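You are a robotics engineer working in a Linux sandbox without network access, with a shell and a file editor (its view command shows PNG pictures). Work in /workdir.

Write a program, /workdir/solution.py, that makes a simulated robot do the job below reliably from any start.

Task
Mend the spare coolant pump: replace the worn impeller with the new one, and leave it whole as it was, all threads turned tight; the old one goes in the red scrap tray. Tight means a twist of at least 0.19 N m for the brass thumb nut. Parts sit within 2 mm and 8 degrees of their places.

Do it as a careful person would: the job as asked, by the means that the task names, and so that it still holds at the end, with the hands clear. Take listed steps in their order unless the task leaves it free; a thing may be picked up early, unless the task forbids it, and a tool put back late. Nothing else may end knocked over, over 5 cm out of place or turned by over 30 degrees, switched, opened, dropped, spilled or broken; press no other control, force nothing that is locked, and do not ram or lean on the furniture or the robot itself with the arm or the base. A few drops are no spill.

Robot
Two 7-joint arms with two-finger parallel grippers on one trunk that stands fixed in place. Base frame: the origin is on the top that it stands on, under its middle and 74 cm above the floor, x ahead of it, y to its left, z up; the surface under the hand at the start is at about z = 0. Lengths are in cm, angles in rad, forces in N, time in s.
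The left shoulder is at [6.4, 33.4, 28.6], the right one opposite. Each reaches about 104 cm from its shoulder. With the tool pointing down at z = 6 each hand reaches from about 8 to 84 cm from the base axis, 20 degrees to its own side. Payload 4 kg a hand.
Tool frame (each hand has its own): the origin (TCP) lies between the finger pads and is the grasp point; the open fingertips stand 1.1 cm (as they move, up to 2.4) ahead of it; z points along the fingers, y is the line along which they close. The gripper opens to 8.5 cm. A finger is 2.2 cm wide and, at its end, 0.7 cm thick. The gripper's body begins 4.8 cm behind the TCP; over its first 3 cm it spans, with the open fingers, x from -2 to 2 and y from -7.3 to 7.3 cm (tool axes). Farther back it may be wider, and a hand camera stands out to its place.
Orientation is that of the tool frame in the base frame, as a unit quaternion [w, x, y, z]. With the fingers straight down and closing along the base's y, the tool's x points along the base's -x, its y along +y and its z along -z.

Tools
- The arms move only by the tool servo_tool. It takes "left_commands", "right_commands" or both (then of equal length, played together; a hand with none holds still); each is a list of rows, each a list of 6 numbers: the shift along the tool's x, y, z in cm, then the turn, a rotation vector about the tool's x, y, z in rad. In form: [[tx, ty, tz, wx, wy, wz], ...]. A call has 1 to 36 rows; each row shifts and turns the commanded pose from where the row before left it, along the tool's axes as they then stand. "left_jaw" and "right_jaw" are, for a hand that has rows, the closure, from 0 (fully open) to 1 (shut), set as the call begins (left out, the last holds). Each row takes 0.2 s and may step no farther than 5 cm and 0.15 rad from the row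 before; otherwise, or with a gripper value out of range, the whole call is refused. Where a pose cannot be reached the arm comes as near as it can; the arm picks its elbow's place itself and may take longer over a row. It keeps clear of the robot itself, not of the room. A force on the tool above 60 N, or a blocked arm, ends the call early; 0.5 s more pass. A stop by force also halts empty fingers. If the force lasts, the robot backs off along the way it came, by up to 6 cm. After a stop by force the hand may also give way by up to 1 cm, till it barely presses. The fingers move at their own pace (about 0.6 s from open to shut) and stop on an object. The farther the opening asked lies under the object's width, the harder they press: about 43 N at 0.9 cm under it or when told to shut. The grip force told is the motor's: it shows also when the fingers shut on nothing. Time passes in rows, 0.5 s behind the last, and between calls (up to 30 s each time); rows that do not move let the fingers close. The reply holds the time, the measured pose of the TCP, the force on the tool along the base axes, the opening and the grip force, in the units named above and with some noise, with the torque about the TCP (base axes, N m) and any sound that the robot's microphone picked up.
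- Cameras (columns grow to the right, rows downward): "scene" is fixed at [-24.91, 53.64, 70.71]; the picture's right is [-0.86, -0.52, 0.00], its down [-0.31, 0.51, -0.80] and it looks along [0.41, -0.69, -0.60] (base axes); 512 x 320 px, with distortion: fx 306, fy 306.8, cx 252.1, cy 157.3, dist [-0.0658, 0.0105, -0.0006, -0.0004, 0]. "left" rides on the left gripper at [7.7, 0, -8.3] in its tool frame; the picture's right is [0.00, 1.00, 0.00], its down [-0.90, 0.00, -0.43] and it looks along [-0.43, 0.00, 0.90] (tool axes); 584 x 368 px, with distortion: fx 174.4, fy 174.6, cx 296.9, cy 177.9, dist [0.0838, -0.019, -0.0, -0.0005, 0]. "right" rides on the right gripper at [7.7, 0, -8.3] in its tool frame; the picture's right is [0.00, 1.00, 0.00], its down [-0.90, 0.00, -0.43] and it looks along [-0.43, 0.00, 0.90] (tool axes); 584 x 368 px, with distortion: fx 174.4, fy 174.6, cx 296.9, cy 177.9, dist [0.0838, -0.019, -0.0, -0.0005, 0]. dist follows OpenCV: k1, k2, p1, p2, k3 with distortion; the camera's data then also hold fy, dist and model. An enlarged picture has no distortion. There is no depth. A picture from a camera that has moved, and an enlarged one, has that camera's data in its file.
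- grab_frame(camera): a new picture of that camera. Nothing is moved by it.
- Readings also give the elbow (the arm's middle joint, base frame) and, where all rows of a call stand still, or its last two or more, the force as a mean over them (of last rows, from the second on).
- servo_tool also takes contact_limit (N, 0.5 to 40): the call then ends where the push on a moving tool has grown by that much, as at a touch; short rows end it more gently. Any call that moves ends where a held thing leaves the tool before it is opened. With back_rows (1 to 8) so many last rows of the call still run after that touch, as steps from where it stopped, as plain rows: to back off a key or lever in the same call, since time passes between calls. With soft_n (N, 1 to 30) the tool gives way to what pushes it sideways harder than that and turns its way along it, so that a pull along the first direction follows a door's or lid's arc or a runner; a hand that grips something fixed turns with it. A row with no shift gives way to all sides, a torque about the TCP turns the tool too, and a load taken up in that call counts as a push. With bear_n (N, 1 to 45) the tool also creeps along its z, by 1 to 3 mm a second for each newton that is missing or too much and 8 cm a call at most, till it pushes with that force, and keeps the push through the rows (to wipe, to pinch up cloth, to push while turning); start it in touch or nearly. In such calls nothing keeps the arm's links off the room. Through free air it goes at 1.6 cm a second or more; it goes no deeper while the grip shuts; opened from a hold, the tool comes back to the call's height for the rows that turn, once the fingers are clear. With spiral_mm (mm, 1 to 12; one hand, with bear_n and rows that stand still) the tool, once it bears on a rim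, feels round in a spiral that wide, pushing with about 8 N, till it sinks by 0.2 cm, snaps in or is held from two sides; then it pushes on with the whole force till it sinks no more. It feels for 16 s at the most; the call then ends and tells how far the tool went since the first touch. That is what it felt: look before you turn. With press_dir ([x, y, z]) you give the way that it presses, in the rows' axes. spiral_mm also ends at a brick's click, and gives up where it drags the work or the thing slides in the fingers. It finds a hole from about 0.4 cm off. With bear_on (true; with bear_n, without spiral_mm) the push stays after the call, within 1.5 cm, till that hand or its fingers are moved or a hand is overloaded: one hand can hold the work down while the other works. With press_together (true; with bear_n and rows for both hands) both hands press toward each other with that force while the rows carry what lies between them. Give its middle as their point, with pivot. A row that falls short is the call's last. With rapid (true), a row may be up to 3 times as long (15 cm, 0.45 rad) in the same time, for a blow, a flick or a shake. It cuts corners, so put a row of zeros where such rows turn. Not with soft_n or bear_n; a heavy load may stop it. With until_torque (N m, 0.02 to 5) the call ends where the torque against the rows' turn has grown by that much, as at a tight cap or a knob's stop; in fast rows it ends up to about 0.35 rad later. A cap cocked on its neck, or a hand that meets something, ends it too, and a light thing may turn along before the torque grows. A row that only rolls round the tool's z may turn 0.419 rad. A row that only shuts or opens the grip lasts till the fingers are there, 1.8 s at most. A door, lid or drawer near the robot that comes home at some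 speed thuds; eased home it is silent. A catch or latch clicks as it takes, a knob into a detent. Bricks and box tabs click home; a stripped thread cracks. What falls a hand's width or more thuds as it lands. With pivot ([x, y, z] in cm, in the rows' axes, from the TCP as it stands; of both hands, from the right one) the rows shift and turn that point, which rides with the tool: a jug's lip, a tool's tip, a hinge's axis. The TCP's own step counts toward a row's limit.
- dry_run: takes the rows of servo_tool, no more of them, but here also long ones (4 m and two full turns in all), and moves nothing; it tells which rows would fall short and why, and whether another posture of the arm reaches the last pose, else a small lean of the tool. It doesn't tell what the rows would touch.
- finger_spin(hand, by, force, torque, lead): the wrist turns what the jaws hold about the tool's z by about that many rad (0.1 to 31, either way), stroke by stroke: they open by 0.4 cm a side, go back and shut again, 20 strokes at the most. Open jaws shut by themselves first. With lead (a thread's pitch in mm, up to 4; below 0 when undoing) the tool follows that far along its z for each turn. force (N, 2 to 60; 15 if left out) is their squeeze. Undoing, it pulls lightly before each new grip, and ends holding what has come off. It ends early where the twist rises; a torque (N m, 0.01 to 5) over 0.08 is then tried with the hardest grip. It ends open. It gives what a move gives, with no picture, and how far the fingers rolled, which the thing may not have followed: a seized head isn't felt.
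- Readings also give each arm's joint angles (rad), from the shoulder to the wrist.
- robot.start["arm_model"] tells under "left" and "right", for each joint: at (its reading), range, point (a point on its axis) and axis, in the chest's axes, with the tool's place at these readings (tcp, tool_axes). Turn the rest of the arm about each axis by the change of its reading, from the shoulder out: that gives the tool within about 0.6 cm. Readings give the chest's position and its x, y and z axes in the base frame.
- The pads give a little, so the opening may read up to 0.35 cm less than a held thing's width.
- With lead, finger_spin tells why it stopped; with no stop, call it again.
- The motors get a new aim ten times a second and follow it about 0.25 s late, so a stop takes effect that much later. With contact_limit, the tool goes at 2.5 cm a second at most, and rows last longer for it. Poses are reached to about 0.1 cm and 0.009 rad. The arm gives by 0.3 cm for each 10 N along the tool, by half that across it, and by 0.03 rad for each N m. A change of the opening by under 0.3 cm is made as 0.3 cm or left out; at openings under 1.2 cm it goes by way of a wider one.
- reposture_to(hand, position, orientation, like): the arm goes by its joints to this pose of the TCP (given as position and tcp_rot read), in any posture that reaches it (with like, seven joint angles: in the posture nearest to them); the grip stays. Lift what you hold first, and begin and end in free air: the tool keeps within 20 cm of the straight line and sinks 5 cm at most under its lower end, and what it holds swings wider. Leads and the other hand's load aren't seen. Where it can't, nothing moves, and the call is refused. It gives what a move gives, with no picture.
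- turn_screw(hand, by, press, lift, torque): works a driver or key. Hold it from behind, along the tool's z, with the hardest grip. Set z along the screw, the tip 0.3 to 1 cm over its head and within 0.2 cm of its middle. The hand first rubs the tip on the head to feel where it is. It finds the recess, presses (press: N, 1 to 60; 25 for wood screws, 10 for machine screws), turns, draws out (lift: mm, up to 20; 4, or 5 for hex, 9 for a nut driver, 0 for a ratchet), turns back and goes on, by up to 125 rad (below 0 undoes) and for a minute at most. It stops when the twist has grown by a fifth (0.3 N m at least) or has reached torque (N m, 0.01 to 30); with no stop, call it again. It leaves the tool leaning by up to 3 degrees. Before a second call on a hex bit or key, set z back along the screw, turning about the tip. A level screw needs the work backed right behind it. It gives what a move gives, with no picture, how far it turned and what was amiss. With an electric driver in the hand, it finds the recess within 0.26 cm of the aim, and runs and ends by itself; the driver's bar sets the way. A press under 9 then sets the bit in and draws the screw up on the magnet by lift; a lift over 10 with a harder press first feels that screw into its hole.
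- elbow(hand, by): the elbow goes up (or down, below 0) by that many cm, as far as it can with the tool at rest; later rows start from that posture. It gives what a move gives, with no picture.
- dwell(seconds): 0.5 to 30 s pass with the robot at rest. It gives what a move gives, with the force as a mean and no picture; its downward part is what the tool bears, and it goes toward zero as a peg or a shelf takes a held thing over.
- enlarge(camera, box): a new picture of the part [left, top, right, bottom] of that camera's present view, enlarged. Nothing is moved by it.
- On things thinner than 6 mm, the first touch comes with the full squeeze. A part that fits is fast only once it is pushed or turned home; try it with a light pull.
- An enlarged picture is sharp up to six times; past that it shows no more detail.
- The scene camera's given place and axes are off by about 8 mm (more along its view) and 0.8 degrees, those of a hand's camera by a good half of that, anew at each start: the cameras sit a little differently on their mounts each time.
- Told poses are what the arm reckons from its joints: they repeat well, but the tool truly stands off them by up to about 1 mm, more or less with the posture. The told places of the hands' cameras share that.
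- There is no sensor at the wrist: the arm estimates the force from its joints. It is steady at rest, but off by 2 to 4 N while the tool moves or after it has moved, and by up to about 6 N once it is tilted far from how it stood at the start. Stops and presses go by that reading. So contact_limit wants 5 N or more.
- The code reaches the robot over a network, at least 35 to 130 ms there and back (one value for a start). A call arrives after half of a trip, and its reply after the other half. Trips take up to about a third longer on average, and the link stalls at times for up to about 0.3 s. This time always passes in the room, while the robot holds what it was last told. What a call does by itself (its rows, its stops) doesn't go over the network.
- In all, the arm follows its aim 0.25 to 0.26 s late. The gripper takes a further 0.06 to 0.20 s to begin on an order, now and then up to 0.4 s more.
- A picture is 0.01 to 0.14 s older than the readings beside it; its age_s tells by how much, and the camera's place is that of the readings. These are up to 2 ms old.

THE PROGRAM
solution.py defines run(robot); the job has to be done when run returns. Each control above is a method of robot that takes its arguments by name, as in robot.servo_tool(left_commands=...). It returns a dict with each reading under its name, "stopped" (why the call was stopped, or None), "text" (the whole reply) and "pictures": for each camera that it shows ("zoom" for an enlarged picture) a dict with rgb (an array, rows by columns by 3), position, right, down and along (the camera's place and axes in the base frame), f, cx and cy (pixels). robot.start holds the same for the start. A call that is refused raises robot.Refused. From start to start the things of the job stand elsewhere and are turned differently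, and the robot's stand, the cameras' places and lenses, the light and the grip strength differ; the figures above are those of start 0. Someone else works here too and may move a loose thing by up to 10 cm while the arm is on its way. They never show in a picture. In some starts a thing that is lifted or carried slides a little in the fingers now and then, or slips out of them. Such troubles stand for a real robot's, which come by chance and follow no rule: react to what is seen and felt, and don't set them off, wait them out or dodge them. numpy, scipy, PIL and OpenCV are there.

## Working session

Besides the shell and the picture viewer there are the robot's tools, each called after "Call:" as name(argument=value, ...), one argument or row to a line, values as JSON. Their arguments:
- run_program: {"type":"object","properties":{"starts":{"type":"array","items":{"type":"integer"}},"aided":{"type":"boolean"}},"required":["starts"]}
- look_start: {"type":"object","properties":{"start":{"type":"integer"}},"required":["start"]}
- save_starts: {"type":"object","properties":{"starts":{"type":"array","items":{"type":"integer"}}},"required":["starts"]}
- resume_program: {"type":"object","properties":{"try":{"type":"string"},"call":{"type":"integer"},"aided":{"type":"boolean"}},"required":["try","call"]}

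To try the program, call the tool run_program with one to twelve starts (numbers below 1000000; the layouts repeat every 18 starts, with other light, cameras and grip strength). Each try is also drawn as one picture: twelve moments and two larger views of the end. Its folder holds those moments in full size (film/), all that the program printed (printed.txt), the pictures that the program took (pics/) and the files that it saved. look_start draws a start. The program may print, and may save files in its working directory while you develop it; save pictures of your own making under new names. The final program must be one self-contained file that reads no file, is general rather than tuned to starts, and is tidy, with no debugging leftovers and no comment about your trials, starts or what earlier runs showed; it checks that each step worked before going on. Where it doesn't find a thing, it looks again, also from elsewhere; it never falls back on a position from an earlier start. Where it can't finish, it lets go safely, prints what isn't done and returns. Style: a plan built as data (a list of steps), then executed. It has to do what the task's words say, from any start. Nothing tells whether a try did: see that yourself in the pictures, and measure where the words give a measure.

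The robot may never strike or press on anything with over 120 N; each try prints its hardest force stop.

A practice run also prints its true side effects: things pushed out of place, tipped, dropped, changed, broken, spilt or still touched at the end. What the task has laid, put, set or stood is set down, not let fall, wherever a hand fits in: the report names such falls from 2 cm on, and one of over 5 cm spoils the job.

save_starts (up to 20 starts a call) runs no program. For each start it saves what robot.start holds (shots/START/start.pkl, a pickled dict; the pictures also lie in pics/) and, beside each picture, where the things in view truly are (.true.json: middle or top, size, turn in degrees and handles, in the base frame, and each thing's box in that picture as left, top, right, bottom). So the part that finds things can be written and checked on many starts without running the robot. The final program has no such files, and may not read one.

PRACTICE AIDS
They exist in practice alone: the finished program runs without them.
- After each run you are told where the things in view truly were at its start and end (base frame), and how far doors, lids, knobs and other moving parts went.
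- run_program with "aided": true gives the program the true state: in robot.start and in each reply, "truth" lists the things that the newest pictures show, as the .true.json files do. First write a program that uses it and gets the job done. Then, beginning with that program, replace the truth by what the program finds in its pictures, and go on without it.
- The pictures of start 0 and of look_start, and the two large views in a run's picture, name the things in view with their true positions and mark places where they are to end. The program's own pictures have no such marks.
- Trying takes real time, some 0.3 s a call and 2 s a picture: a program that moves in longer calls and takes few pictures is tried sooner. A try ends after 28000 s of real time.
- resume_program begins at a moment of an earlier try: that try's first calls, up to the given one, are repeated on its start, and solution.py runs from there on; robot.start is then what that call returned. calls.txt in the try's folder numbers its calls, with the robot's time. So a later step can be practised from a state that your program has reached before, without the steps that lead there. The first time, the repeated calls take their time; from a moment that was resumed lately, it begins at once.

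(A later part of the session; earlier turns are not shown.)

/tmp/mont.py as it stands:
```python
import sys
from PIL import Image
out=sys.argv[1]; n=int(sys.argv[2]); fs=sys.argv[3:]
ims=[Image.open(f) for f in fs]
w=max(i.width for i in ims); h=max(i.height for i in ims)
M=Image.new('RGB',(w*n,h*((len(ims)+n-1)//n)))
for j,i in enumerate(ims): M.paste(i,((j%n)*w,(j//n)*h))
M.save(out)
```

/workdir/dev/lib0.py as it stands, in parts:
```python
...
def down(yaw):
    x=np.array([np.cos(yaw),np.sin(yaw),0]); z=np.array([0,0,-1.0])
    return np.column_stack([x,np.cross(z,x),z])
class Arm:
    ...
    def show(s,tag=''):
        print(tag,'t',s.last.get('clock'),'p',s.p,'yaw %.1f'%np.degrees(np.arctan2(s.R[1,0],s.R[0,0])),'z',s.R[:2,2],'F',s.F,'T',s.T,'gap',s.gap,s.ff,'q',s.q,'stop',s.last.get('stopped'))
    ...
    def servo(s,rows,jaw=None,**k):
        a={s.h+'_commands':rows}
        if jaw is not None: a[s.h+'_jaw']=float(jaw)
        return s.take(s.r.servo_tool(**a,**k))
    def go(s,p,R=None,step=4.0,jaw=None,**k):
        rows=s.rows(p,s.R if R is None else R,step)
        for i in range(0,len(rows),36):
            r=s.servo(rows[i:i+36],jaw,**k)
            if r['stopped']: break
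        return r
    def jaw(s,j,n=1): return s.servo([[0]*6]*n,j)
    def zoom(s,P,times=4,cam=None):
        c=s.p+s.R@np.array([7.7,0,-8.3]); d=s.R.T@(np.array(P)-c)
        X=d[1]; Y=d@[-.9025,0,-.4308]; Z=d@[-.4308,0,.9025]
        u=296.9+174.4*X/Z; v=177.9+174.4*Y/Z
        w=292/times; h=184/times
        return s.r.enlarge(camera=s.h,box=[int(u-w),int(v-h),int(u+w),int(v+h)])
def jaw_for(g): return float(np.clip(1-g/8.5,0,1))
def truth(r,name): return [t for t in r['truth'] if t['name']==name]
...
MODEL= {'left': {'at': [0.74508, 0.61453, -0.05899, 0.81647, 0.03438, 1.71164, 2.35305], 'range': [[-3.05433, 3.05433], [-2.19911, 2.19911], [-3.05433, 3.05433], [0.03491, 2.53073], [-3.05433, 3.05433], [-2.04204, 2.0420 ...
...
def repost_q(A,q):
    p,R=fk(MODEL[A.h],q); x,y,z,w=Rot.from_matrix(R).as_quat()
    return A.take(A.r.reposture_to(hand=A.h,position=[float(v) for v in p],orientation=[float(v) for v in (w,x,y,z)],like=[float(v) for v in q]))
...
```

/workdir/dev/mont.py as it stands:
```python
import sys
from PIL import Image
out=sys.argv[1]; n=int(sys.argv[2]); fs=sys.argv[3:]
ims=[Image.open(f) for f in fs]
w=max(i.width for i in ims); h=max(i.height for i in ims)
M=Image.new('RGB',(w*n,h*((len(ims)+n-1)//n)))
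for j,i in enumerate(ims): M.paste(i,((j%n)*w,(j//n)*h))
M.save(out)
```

```bash
cd /workdir; for s in 0 8; do head -19 runs/011_start$s/printed.txt | sed 's/ q \[.*\] stop/ /' | cut -c1-190; done;  python3 dev/mont.py /tmp/m.png 3 $(ls runs/011_start0/pics/*.png | grep -v 000_)
```

```text
a t 3.0 p [24.96  0.01 35.96] yaw -89.8 z [ 0.004 -0.001] F [-3.1  1.1  1.7] T [-0.08 -0.31  0.05] gap 8.51 0.0  None
undo t 13.8 p [11.18 -4.2  14.46] yaw 29.5 z [0.003 0.005] F [-2.7  5.2  2.4] T [-0.06 -0.09  0.05] gap 2.4 42.5  None
back t 18.1 p [11.27 -4.28 14.48] yaw 149.6 z [0.002 0.001] F [-1.5 -1.3  0.9] T [ 0.43 -0.06 -0.07] gap 3.33 0.0  None
undo t 22.1 p [11.18 -4.16 14.55] yaw 29.7 z [ 0.004 -0.001] F [1.6 6.5 1.8] T [-0.15  0.24  0.06] gap 2.4 42.9  None
back t 26.7 p [11.21 -4.18 14.55] yaw 149.8 z [ 0.004 -0.001] F [-2.8 -0.8 -1.2] T [ 0.31 -0.36  0.13] gap 3.33 0.1  None
undo t 30.7 p [11.19 -4.17 14.62] yaw 29.5 z [ 0.001 -0.004] F [-0.2  5.5  3. ] T [0.24 0.   0.09] gap 2.4 43.2  None
back t 35.4 p [11.25 -4.27 14.64] yaw 150.0 z [0.006 0.   ] F [-1.7  0.2  0.5] T [ 0.13 -0.2   0.1 ] gap 3.33 0.0  None
pull t 83.7 p [11.19 -4.23 15.3 ] yaw 29.1 z [0.004 0.001] F [-2.   1.6 -0.4] T [ 0.01 -0.31  0.05] gap 2.4 42.4  None
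lift t 85.9 p [11.18 -4.21 19.28] yaw 29.1 z [0.004 0.001] F [-0.4  0.8 -2.2] T [0.05 0.02 0.03] gap 2.4 42.6  None
put t 94.5 p [24.94 -4.1   2.74] yaw -90.2 z [0.001 0.001] F [-0.1  1.1  0.1] T [0.06 0.03 0.1 ] gap 2.4 42.7  stopped in row 5 (left hand): the force on the tool changed by as much as was a
undo t 111.1 p [ 11.18 -15.8   14.58] yaw 30.5 z [0.001 0.002] F [-2.9 -1.6  1.7] T [ 0.32 -0.05 -0.04] gap 2.4 43.2  None
back t 115.5 p [ 11.26 -15.82  14.53] yaw 149.4 z [-0.002 -0.006] F [-1.2  0.7  1.4] T [ 0.08 -0.21 -0.01] gap 3.33 0.1  None
undo t 119.7 p [ 11.18 -15.79  14.62] yaw 30.4 z [ 0.002 -0.001] F [-1.1 -1.4 -0.4] T [0.01 0.16 0.04] gap 2.4 42.8  None
back t 124.2 p [ 11.32 -15.79  14.67] yaw 149.3 z [-0.004  0.001] F [-0.5 -0.3  0.9] T [ 0.18 -0.01  0.01] gap 3.33 0.1  None
undo t 128.6 p [ 11.16 -15.82  14.71] yaw 30.3 z [ 0.001 -0.004] F [-2.5 -2.5 -0.4] T [ 0.1  -0.08  0.08] gap 2.43 43.4  None
back t 133.2 p [ 11.22 -15.74  14.74] yaw 149.6 z [-0.001 -0.004] F [-1.8  0.   0.5] T [ 0.14 -0.15  0.17] gap 3.33 0.1  None
pull t 184.8 p [ 11.21 -15.74  15.68] yaw 30.0 z [ 0.001 -0.004] F [-0.7 -0.2  1.2] T [ 0.15 -0.1   0.1 ] gap 2.43 42.8  None
lift t 187.0 p [ 11.15 -15.73  19.69] yaw 30.0 z [ 0.002 -0.006] F [ 0.3 -0.6 -1. ] T [0.26 0.16 0.06] gap 2.43 42.9  None
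put t 195.0 p [ 25.03 -10.02   3.07] yaw -90.2 z [-0.    -0.003] F [-1.1  0.6  1. ] T [ 0.09 -0.11  0.03] gap 2.43 42.9  stopped in row 4 (left hand): the force on the tool changed by as muc
a t 3.0 p [24.99  0.06 35.95] yaw -89.7 z [ 0.004 -0.001] F [-0.3 -0.3 -0.1] T [ 0.03  0.07 -0.02] gap 8.52 0.1  None
undo t 13.7 p [11.21 -4.19 14.47] yaw 29.5 z [0. 0.] F [0.3 1.4 0.2] T [-0.1  -0.1  -0.08] gap 2.4 46.6  None
back t 17.6 p [11.24 -4.21 14.53] yaw 149.7 z [0.006 0.   ] F [-0.4  0.   0.8] T [-0.06 -0.01  0.01] gap 3.32 0.1  None
undo t 21.6 p [11.14 -4.22 14.59] yaw 29.5 z [ 0.001 -0.004] F [-1.4  1.9  2.3] T [-0.34  0.03 -0.1 ] gap 2.4 47.0  None
back t 25.5 p [11.24 -4.21 14.64] yaw 149.8 z [0.002 0.001] F [ 0.3 -0.3  1.1] T [ 0.12 -0.09 -0.04] gap 3.32 0.1  None
undo t 29.4 p [11.17 -4.2  14.67] yaw 29.7 z [ 0.002 -0.006] F [-1.   5.6  0.7] T [-0.21 -0.19 -0.13] gap 2.4 47.2  None
back t 33.8 p [11.3  -4.25 14.72] yaw 149.7 z [ 0.004 -0.001] F [0.  0.4 0.3] T [-0.07  0.09  0.14] gap 3.32 0.0  None
pull t 78.6 p [11.14 -4.22 15.09] yaw 29.2 z [ 0.001 -0.004] F [-1.8 -2.8 -5. ] T [-0.11  0.12  0.02] gap 2.4 46.4  None
lift t 79.6 p [11.14 -4.23 15.11] yaw 29.2 z [ 0.002 -0.001] F [-2.1 -1.7  0. ] T [0.   0.12 0.04] gap 2.4 47.2  stopped in row 2 (left hand): the force on the tool changed by as much as was
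put t 86.7 p [24.92 -4.19  2.51] yaw -89.8 z [ 0.004 -0.001] F [-0.5 -0.2 -0.1] T [ 0.03 -0.09  0.  ] gap 0.0 35.7  None
undo t 103.2 p [ 11.26 -15.76  14.52] yaw 30.3 z [ 0.003 -0.003] F [ 3.1 -1.1  1.1] T [-0.08  0.28 -0.06] gap 2.4 46.1  None
back t 107.5 p [ 11.15 -15.81  14.44] yaw 149.5 z [-0.002  0.001] F [-0.5  0.4  0.1] T [-0.08 -0.1   0.08] gap 3.32 0.0  None
undo t 111.9 p [ 11.2 -15.8  14.5] yaw 30.7 z [ 0.001 -0.004] F [ 3.9  0.4 -1.4] T [-0.32 -0.05  0.13] gap 2.4 46.5  None
back t 116.5 p [ 11.17 -15.8   14.63] yaw 149.4 z [-0.007 -0.002] F [-0.3 -0.5  0.2] T [0.12 0.   0.09] gap 3.32 0.0  None
undo t 120.8 p [ 11.23 -15.76  14.63] yaw 30.7 z [ 0.001 -0.002] F [ 3.7 -0.1 -2.6] T [-0.04 -0.26 -0.03] gap 2.4 46.5  None
back t 125.3 p [ 11.18 -15.81  14.66] yaw 149.5 z [-0.005 -0.003] F [-1.2 -0.3  0.8] T [ 0.14 -0.27 -0.02] gap 3.32 0.1  None
pull t 174.1 p [ 11.21 -15.79  15.54] yaw 30.5 z [-0.002 -0.001] F [ 3.3  0.5 -2.7] T [ 0.01 -0.24  0.01] gap 2.45 47.1  None
lift t 176.2 p [ 11.15 -15.82  19.55] yaw 30.0 z [-0.006 -0.002] F [ 0.4 -0.8 -1. ] T [ 0.16 -0.07  0.06] gap 2.45 46.8  None
put t 184.3 p [25.01 -9.92  3.  ] yaw -90.0 z [0.003 0.   ] F [-0.2 -0.1  0.9] T [ 0.   -0.01 -0.05] gap 2.45 46.3  stopped in row 5 (left hand): the force on the tool changed by as much as 
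```

View /tmp/m.png

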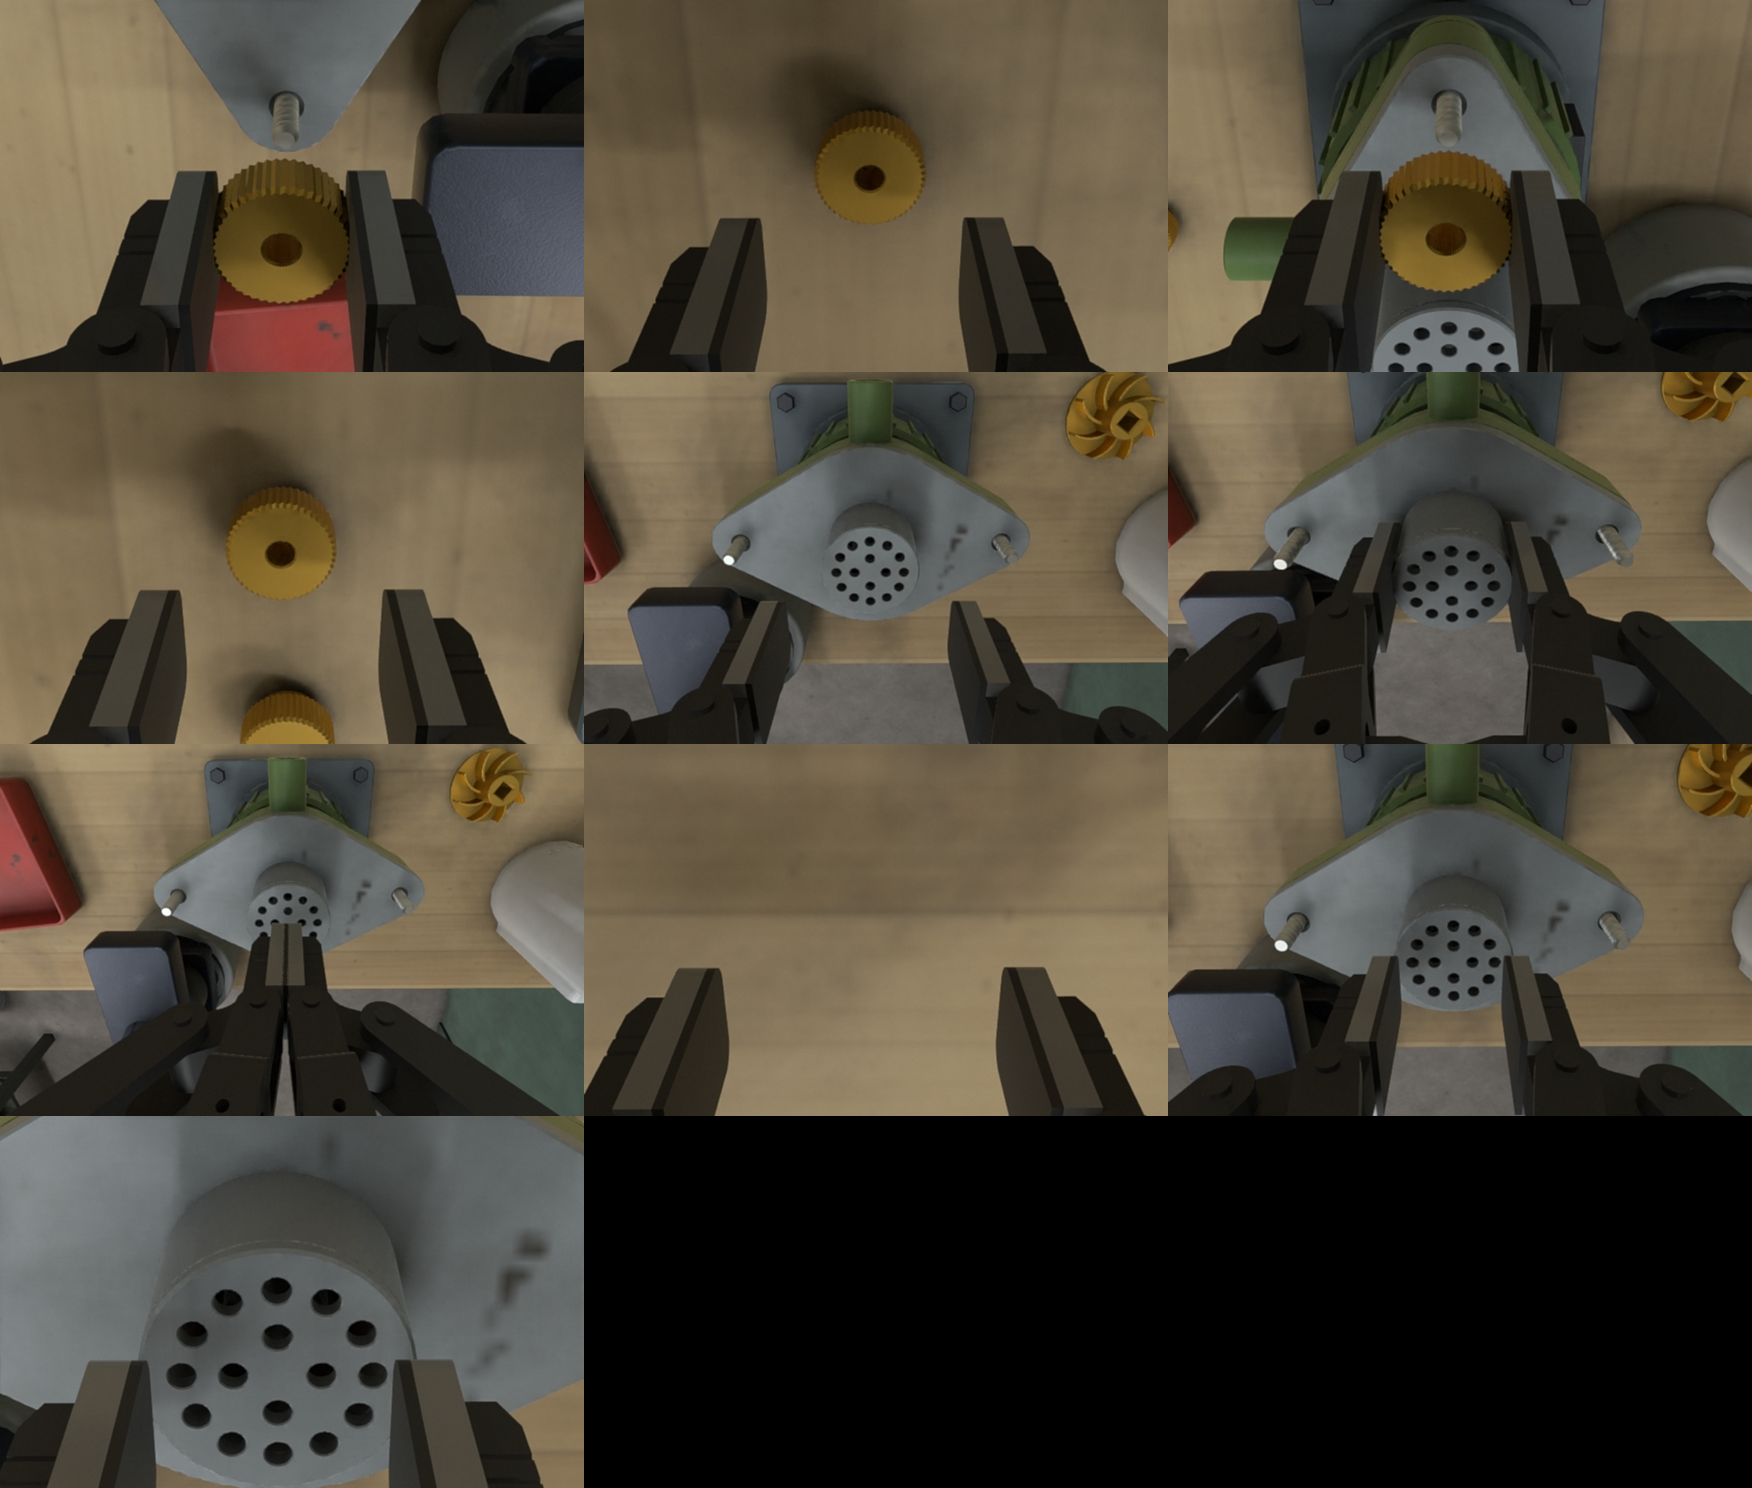

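```bash
cd /workdir; sed -n 62,72p runs/011_start0/calls.txt | tr '\n' ';'; cat > dev/e6.py <<'E'
Z=[[0]*6]
def run(robot):
    A=Arm(robot,'left'); A.show('s')
    for k in range(14):
        A.servo([[0,0,-.2,0,0,0]]+Z*2); print(A.p,A.F,A.gap,A.ff,[(t['centre'],t['tilt']) for t in truth(A.last,'pump cover')],A.last['stopped'])
E
cat dev/lib0.py dev/e6.py > solution.py
```

```text
62 196.9 s enlarge;63 198.4 s servo_tool;64 201.4 s servo_tool;65 201.5 s enlarge;66 202.5 s servo_tool;67 204.2 s servo_tool;68 204.3 s enlarge;69 206.5 s servo_tool;70 206.6 s enlarge;71 207.5 s servo_tool;72 210.3 s servo_tool;
```

Call:
resume_program(
  try="runs/011_start0",
  call=67,
  aided=true,
)

```text
start 0: the program ran to its end; ended at 221 s after 14 calls; force stops 0; side effects: none; picture: runs/012_start0/film.png
truly, at the start (base frame, cm): new impeller middle [15.1, -25.6, 1.3], turned 58.0 degrees; pump cover middle [11.2, -10.0, 12.7], turned -90.0 degrees; brass thumb nut middle [11.2, -4.2, 12.5], turned -90.0 degrees; brass thumb nut middle [11.2, -15.8, 12.5], turned -90.0 degrees; red scrap tray top [9.3, 17.2, 0.4], turned -83.0 degrees; leaflet middle [41.6, -38.2, 13.3], turned -105.0 degrees
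truly, at the end (base frame, cm): new impeller middle [15.1, -25.6, 1.3], turned 58.0 degrees; pump cover middle [11.2, -10.0, 12.7], turned -90.0 degrees; brass thumb nut middle [25.0, -4.1, 0.8], turned 150.0 degrees; brass thumb nut middle [25.0, -10.1, 0.8], turned 151.0 degrees; red scrap tray top [9.3, 17.2, 0.4], turned -83.0 degrees; leaflet middle [41.6, -38.2, 13.3], turned -105.0 degrees; red scrap tray middle [9.3, 17.2, 1.5], turned -83.0 degrees
s t 204.2 p [11.26 -9.95 14.65] yaw -0.2 z [-0.002  0.002] F [-2.  -0.5 -0.1] T [ 0.14 -0.17 -0.05] gap 3.78 42.5 q [ 1.991  0.574  0.815  1.817 -0.501  0.97  -0.96 ] stop None
[11.24 -9.93 14.78] [-2.3  0.8  1.2] 3.78 42.3 [([11.2, -9.9, 12.8], 0)] None
[11.26 -9.94 14.99] [-1.6  0.2 -2.1] 3.78 42.8 [([11.2, -9.9, 13.1], 0)] None
[11.25 -9.93 15.14] [-1.6  0.5 -0.3] 3.78 43.0 [([11.2, -9.9, 13.2], 0)] None
[11.25 -9.93 15.4 ] [-1.   0.2 -1.9] 3.78 42.5 [([11.2, -9.9, 13.5], 0)] None
[11.23 -9.94 15.56] [-2.3  0.8 -1.5] 3.78 43.2 [([11.2, -9.9, 13.7], 0)] None
[11.27 -9.93 15.81] [-1.9  0.2 -1.5] 3.78 42.8 [([11.2, -10.0, 13.9], 0)] None
[11.27 -9.95 15.93] [-1.9  0.9 -1.4] 3.78 43.3 [([11.2, -10.0, 14.0], 0)] None
[11.24 -9.92 16.14] [-0.9  1.6 -0.8] 3.78 42.7 [([11.2, -9.9, 14.2], 0)] None
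[11.22 -9.93 16.37] [-0.6  0.  -3. ] 3.78 42.6 [([11.2, -9.9, 14.5], 0)] None
[11.23 -9.93 16.55] [ 0.1 -0.5 -2.1] 3.78 42.7 [([11.2, -9.9, 14.6], 0)] None
[ 11.21 -10.03  16.89] [-1.   0.4  2.1] 0.0 32.4 [([11.2, -10.0, 12.7], 0)] stopped in row 3 (left hand): the held thing left the tool; the commanded pose is now the measured one
[ 11.19 -10.02  17.11] [0.2 0.9 1.5] 0.0 32.0 [([11.2, -10.0, 12.7], 0)] stopped in row 3 (left hand): the held thing left the tool; the commanded pose is now the measured one
[ 11.2  -10.06  17.28] [-0.5  0.   0.5] 0.0 33.0 [([11.2, -10.0, 12.7], 0)] None
[ 11.22 -10.05  17.49] [-1.   0.   1.2] 0.0 32.1 [([11.2, -10.0, 12.7], 0)] None
```

```bash
cd /workdir; cat > dev/e6.py <<'E'
Z=[[0]*6]
def run(robot):
    A=Arm(robot,'left'); R0=down(0)
    def put(P,z,gap,R=R0,zm=4):
        A.go([P[0],P[1],22],R); A.go([P[0],P[1],z+.6],R); A.go([P[0],P[1],z-.5],R,contact_limit=6,step=.2); A.show('put'); A.jaw(jaw_for(gap)); A.go([P[0],P[1],z+4],R); A.zoom([P[0],P[1],z-1.5],zm); A.go([P[0],P[1],22],R)
    def steps(name,n,d):
      for k in range(n):
        A.servo([[0,0,-d,0,0,0]]+Z*2); print(A.p,A.F,A.gap,A.ff,[(t['centre'],t['tilt']) for t in truth(A.last,name)],A.last['stopped'])
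    A.go([11.2,-10,18],R0,jaw=jaw_for(5))
    A.go([11.2,-10,14.4],R0); A.jaw(1)
    A.servo([[0,0,-.5,0,0,0]]*10,contact_limit=30); A.show('lift'); A.zoom([11.2,-10,15],1.8)
    A.go([11.2,-10,22]); put((30,8),3.5,5,zm=2)
    A.go([11.2,-10,18.5],R0,jaw=jaw_for(3)); A.zoom([11.2,-10,12],2.5); r=A.zoom([11.2,-10,12],6)
    A.go([11.2,-10,14.6],R0); A.jaw(jaw_for(1.0)); A.show('cap'); A.zoom([11.2,-10,12],4)
    steps('white shaft cap',8,.2)
    A.go([11.2,-10,18.5],R0,contact_limit=25);A.show('cap'); A.zoom([11.2,-10,14],4)
E
cat dev/lib0.py dev/e6.py > solution.py
```

```text
(no output)
```

Call:
resume_program(
  try="runs/012_start0",
  call=81,
  aided=true,
)

```text
start 0: the program ran to its end; ended at 254 s after 29 calls; force stops 0; side effects: pump keeper is still touched; picture: runs/013_start0/film.png
truly, at the start (base frame, cm): new impeller middle [15.1, -25.6, 1.3], turned 58.0 degrees; pump cover middle [11.2, -10.0, 12.7], turned -90.0 degrees; brass thumb nut middle [11.2, -4.2, 12.5], turned -90.0 degrees; brass thumb nut middle [11.2, -15.8, 12.5], turned -90.0 degrees; red scrap tray top [9.3, 17.2, 0.4], turned -83.0 degrees; leaflet middle [41.6, -38.2, 13.3], turned -105.0 degrees
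truly, at the end (base frame, cm): new impeller middle [15.1, -25.6, 1.3], turned 58.0 degrees; pump cover middle [30.0, 7.9, 1.8], turned -90.0 degrees; white shaft cap middle [11.3, -10.0, 16.5], turned -90.0 degrees; brass thumb nut middle [25.0, -4.1, 0.8], turned 150.0 degrees; brass thumb nut middle [25.0, -10.1, 0.8], turned 151.0 degrees; worn impeller middle [11.2, -10.0, 10.6], turned -90.0 degrees; red scrap tray top [9.3, 17.2, 0.4], turned -83.0 degrees; leaflet middle [41.6, -38.2, 13.3], turned -105.0 degrees; red scrap tray middle [9.3, 17.2, 1.5], turned -83.0 degrees
lift t 227.0 p [11.22 -9.94 19.46] yaw -0.3 z [0.002 0.002] F [-0.2  0.4 -1.8] T [ 0.08  0.01 -0.1 ] gap 3.78 43.2 q [ 2.033  0.503  0.86   1.747 -0.422  1.089 -1.028] stop None
put t 233.4 p [30.03  7.92  3.59] yaw 0.1 z [ 0.    -0.002] F [-2.   1.  -0.9] T [-0.12 -0.14 -0.01] gap 3.78 42.1 q [ 1.257  0.648  0.63   2.199 -0.785  0.529 -0.019] stop stopped in row 6 (left hand): the force on the tool changed by as much as was asked; the commanded pose now lies on the row's line, as far along as the tool got
cap t 242.3 p [ 11.1  -10.01  14.64] yaw 0.1 z [0.002 0.002] F [-2.1  0.3  1.4] T [ 0.12 -0.19 -0.06] gap 1.6 23.5 q [ 2.004  0.578  0.824  1.817 -0.504  0.972 -0.969] stop None
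[ 11.1  -10.01  14.64] [-1.8 -0.8 -4.2] 1.6 23.5 [([11.2, -10.0, 12.6], 0)] None
[ 11.1  -10.02  15.  ] [-1.   0.3  1. ] 1.6 23.6 [([11.2, -10.0, 13.0], 0)] None
[ 11.13 -10.01  15.17] [-2.9 -0.1 -0.5] 1.6 22.9 [([11.2, -10.0, 13.2], 0)] None
[ 11.1  -10.02  15.39] [-1.9 -0.9  0.1] 1.6 23.1 [([11.2, -10.0, 13.4], 0)] None
[ 11.12 -10.01  15.55] [-2.6  0.   1.2] 1.6 23.7 [([11.2, -10.0, 13.6], 0)] None
[ 11.12 -10.    15.72] [-1.8 -0.2  0.5] 1.6 23.3 [([11.2, -10.0, 13.8], 0)] None
[ 11.11 -10.01  15.96] [-2.6  0.2  0.5] 1.6 23.0 [([11.2, -10.0, 13.9], 0)] None
[ 11.14 -10.    16.17] [-1.4  0.8 -0.2] 1.6 23.3 [([11.2, -10.0, 14.2], 0)] None
cap t 253.5 p [11.16 -9.98 18.54] yaw 0.1 z [0.002 0.002] F [ 0.   0.8 -1.4] T [ 0.02  0.07 -0.04] gap 1.6 23.0 q [ 2.039  0.522  0.873  1.761 -0.449  1.072 -1.012] stop None
```

```bash
cd /workdir; tail -1 runs/013_start0/calls.txt; cat > dev/e7.py <<'E'
Z=[[0]*6]
def run(robot):
    A=Arm(robot,'left'); R0=down(0)
    def put(P,z,gap,R=R0,zm=4):
        A.go([P[0],P[1],22],R); A.go([P[0],P[1],z+.6],R); A.go([P[0],P[1],z-.5],R,contact_limit=6,step=.2); A.show('put'); A.jaw(jaw_for(gap)); A.go([P[0],P[1],z+4],R); A.zoom([P[0],P[1],z-1.5],zm); A.go([P[0],P[1],22],R)
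    def steps(name,n,d):
      for k in range(n):
        A.servo([[0,0,-d,0,0,0]]+Z*2); print(A.p,A.F,A.gap,A.ff,[(t['centre'],t['tilt']) for t in truth(A.last,name)],A.last['stopped'])
    put((25,-16),2.7,3)
    A.go([11.2,-10,18],R0,jaw=jaw_for(3)); A.zoom([11.2,-10,11],4)
    A.go([11.2,-10,14.6],R0); A.go([11.2,-10,12.6],R0,contact_limit=6,step=.2); A.show('vanes'); A.go(A.p+[0,0,.25]);  A.jaw(1); A.show('imp'); A.zoom([11.2,-10,11],3)
    steps('worn impeller',6,.2)
    A.go([11.2,-10,21],R0,contact_limit=25);A.show('imp'); A.zoom([11.2,-10,15],2.5)
    put((9.3,17.2-3),4.4,3.5,R=down(-np.pi/2))
    A.go([11.2,-10,17],R0); A.zoom([11.2,-10,11.5],6)
    A.go([11.2,-10,17],down(-np.pi/4)); A.zoom([11.2,-10,11.5],6)
    A.go([17,-21,12],down(0)); A.zoom([15.1,-25.6,1.3],6)
E
cat dev/lib0.py dev/e7.py > solution.py
```

```text
110 253.6 s enlarge
```

Call:
resume_program(
  try="runs/013_start0",
  call=110,
  aided=true,
)

```text
start 0: the program ran to its end; ended at 304 s after 35 calls; force stops 0; side effects: none; picture: runs/014_start0/film.png
truly, at the start (base frame, cm): new impeller middle [15.1, -25.6, 1.3], turned 58.0 degrees; pump cover middle [11.2, -10.0, 12.7], turned -90.0 degrees; brass thumb nut middle [11.2, -4.2, 12.5], turned -90.0 degrees; brass thumb nut middle [11.2, -15.8, 12.5], turned -90.0 degrees; red scrap tray top [9.3, 17.2, 0.4], turned -83.0 degrees; leaflet middle [41.6, -38.2, 13.3], turned -105.0 degrees
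truly, at the end (base frame, cm): new impeller middle [15.1, -25.6, 1.3], turned 58.0 degrees; pump cover middle [30.0, 7.9, 1.8], turned -90.0 degrees; white shaft cap middle [25.3, -16.0, 0.7], turned -90.0 degrees; brass thumb nut middle [25.0, -4.1, 0.8], turned 150.0 degrees; brass thumb nut middle [25.0, -10.1, 0.8], turned 151.0 degrees; worn impeller middle [9.3, 13.9, 1.7], turned -179.0 degrees; red scrap tray top [9.3, 17.2, 0.4], turned -83.0 degrees; leaflet middle [41.6, -38.2, 13.3], turned -105.0 degrees; red scrap tray middle [9.3, 17.2, 1.5], turned -83.0 degrees
put t 259.3 p [ 25.13 -16.03   3.19] yaw 0.2 z [ 0.006 -0.002] F [0.2 1.3 0.3] T [-0.01  0.05 -0.06] gap 1.6 23.5 q [ 1.597  0.918  0.691  1.58  -0.696  0.901 -0.66 ] stop stopped in row 4 (left hand): the force on the tool changed by as much as was asked; the commanded pose now lies on the row's line, as far along as the tool got
vanes t 267.8 p [ 11.14 -10.01  13.1 ] yaw -0.2 z [0.    0.002] F [0.4 1.5 0. ] T [-0.06  0.16  0.04] gap 2.94 0.0 q [ 1.99   0.604  0.81   1.836 -0.534  0.935 -0.937] stop stopped in row 10 (left hand): the force on the tool changed by as much as was asked; the commanded pose now lies on the row's line, as far along as the tool got
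imp t 269.8 p [ 11.15 -10.    13.34] yaw -0.1 z [ 0. -0.] F [-0.5  0.8  0.4] T [-0.09 -0.11  0.1 ] gap 2.21 42.9 q [ 1.993  0.599  0.812  1.834 -0.531  0.939 -0.939] stop None
[ 11.16 -10.03  13.48] [-1.6  1.1 -1.1] 2.21 42.2 [([11.2, -10.0, 10.8], 0)] None
[11.16 -9.97 13.73] [-2.4  0.7 -0.4] 2.21 42.6 [([11.2, -10.0, 11.0], 0)] None
[11.15 -9.97 13.92] [-2.8  0.3  1.2] 2.21 43.0 [([11.2, -10.0, 11.2], 0)] None
[11.15 -9.96 14.09] [-2.5 -1.4  2.1] 2.21 42.8 [([11.2, -10.0, 11.4], 0)] None
[11.16 -9.96 14.35] [-0.4  0.   1.5] 2.21 43.1 [([11.2, -10.0, 11.6], 0)] None
[11.15 -9.97 14.51] [-1.   0.8  0.5] 2.21 43.1 [([11.2, -10.0, 11.8], 0)] None
imp t 280.2 p [11.23 -9.95 21.03] yaw -0.1 z [ 0. -0.] F [-1.3  0.6 -1.2] T [ 0.03 -0.13  0.03] gap 2.21 43.1 q [ 2.042  0.482  0.873  1.721 -0.403  1.129 -1.047] stop None
put t 291.7 p [ 9.27 13.87 10.35] yaw -89.9 z [-0.003  0.011] F [-0.7  0.4 -1.6] T [ 0.04 -0.01  0.06] gap 2.21 42.6 q [-0.717 -0.672 -1.504  2.532 -0.899  0.909  1.466] stop None
```

```bash
cd /workdir; python3 dev/mont.py /tmp/m.png 3 $(ls runs/013_start0/pics/*zoom.png | sed -n '1,4p;6p') $(ls runs/014_start0/pics/*zoom.png | sed -n '1,4p;6,8p')
```

```text
(no output)
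```

View /tmp/m.png

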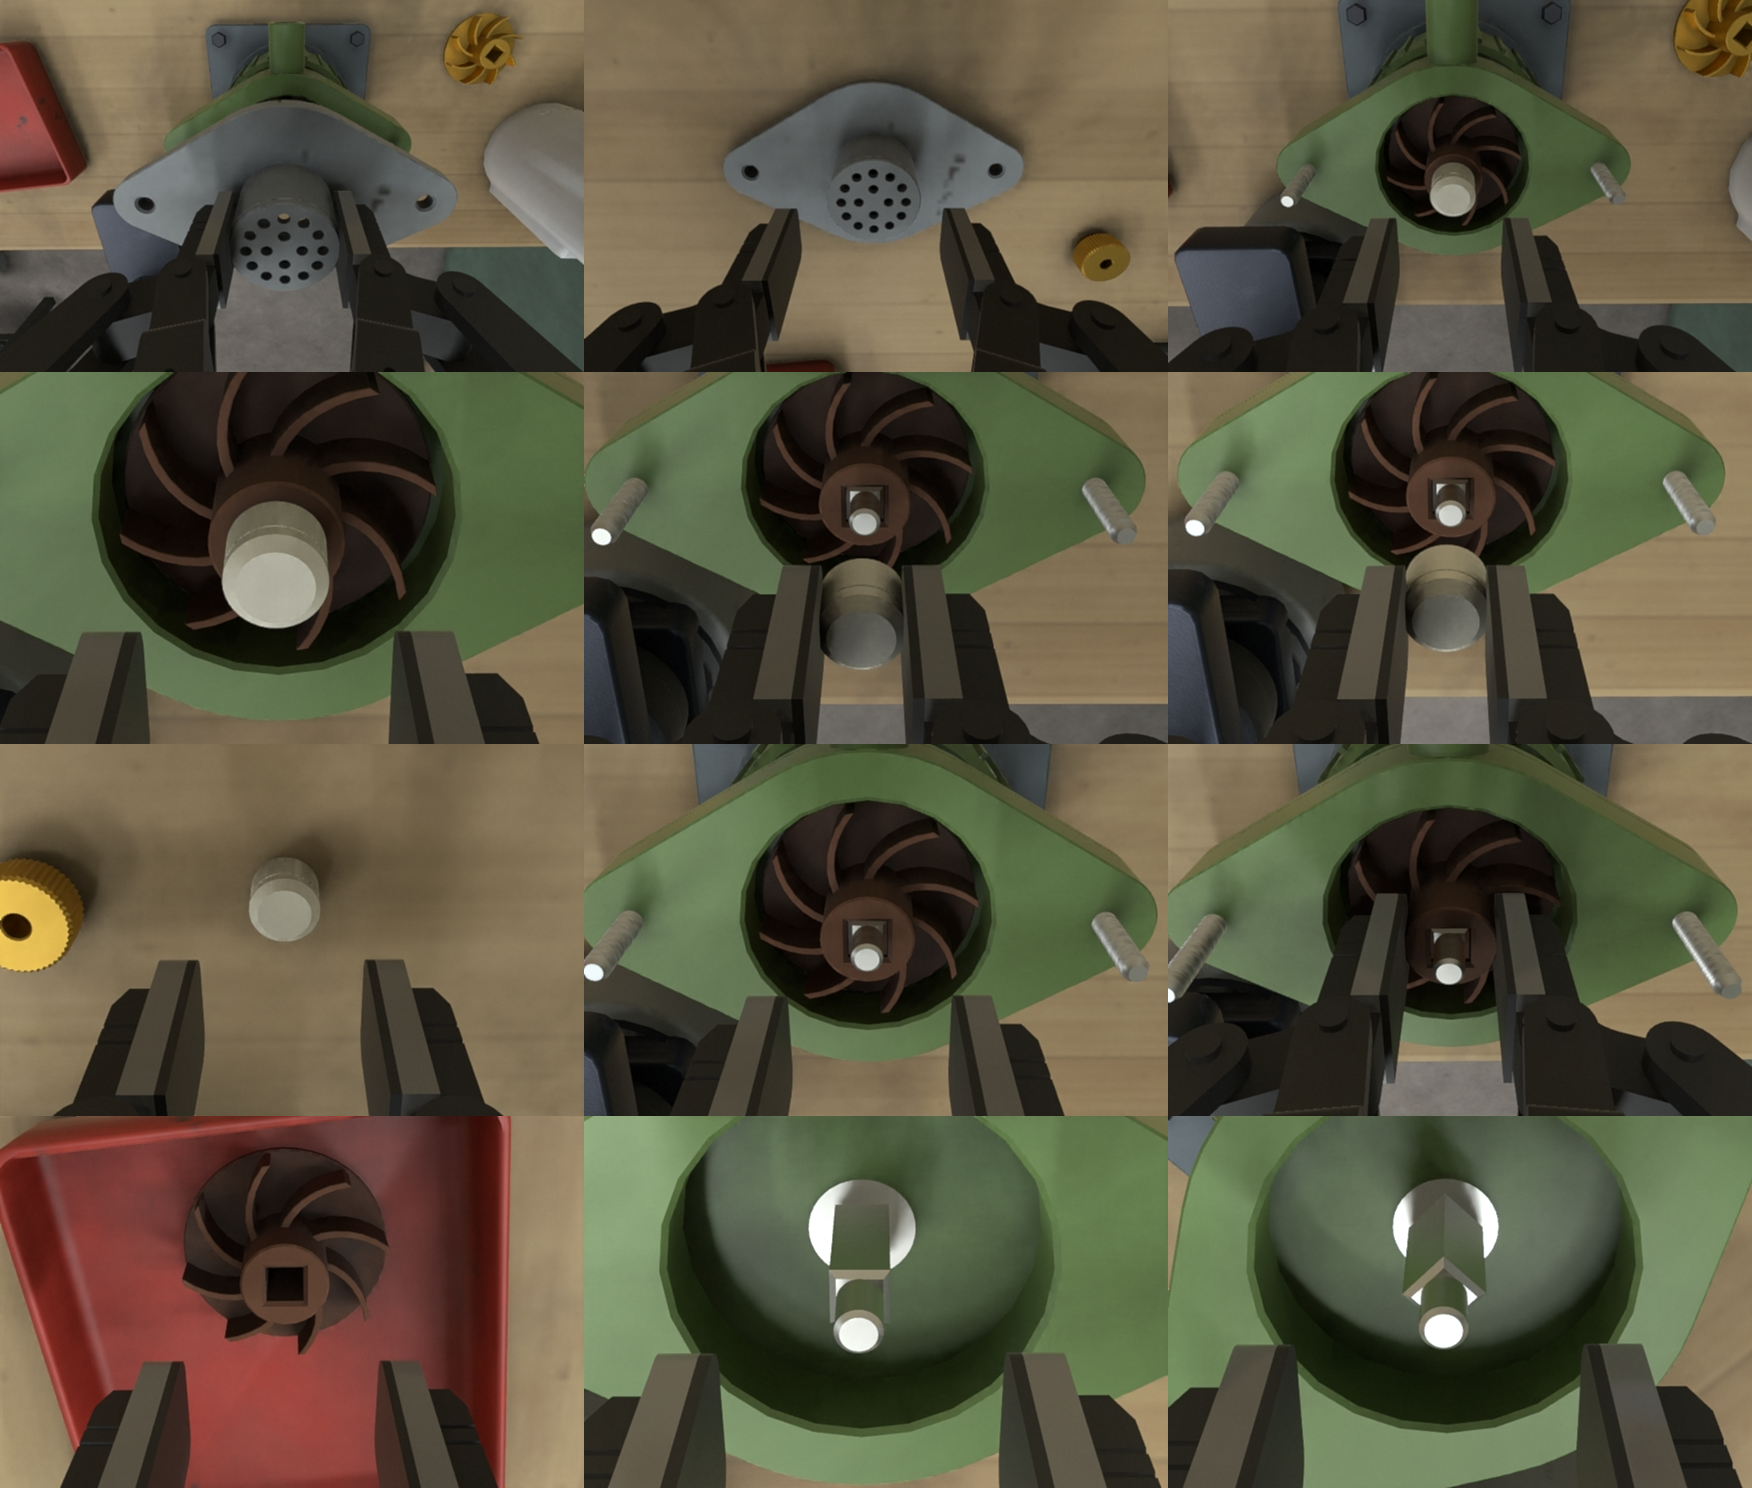

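```bash
cd /workdir
cat > dev/e8.py <<'E'
def run(robot):
    L=Arm(robot,'left'); R=Arm(robot,'right')
    for h in ('left','right'): MODEL[h]=robot.start['arm_model'][h]
    A,B=(L,R) if abs(L.p[1])<abs(R.p[1]) else (R,L)
    side=1 if B.h=='left' else -1
    sg=MODEL[B.h]['axis'][0][2]
    az=-side*1.0; fa=side*0.2
    q=[sg*az,-0.25,sg*(az-fa),1.15,0,1.1,B.q[6]]
    try: repost_q(B,q)
    except robot.Refused as e: print('refused',e)
    B.show('park')
    A.go([30,0,42],down(side*np.pi/2)); robot.grab_frame(camera=A.h)
    A.go([24,side*8,42],down(0)); A.show('sv'); r=robot.grab_frame(camera=A.h)
    robot.enlarge(camera=A.h,box=[0,0,320,202]); robot.enlarge(camera=A.h,box=[264,0,584,202])
    robot.grab_frame(camera='scene')
    c=truth(r,'pump cover')[0]['centre']
    for yaw,z,dx in ((0,31,4),(0,20,0),(-40,20,0),(45,20,0),(90,20,0),(135,20,0),(170,20,0),(170,31,4)):
        P=[max(c[0]+dx,13),np.clip(c[1],-14,14),z]
        A.go(P,down(side*np.radians(yaw))); A.servo([[0]*6]);
        if np.linalg.norm(A.p-P)>.3: A.show('short')
        A.zoom([c[0],c[1],13.5],2.3 if z<25 else 3.5)
E
cat dev/lib0.py dev/e8.py > solution.py
```

```text
(no output)
```

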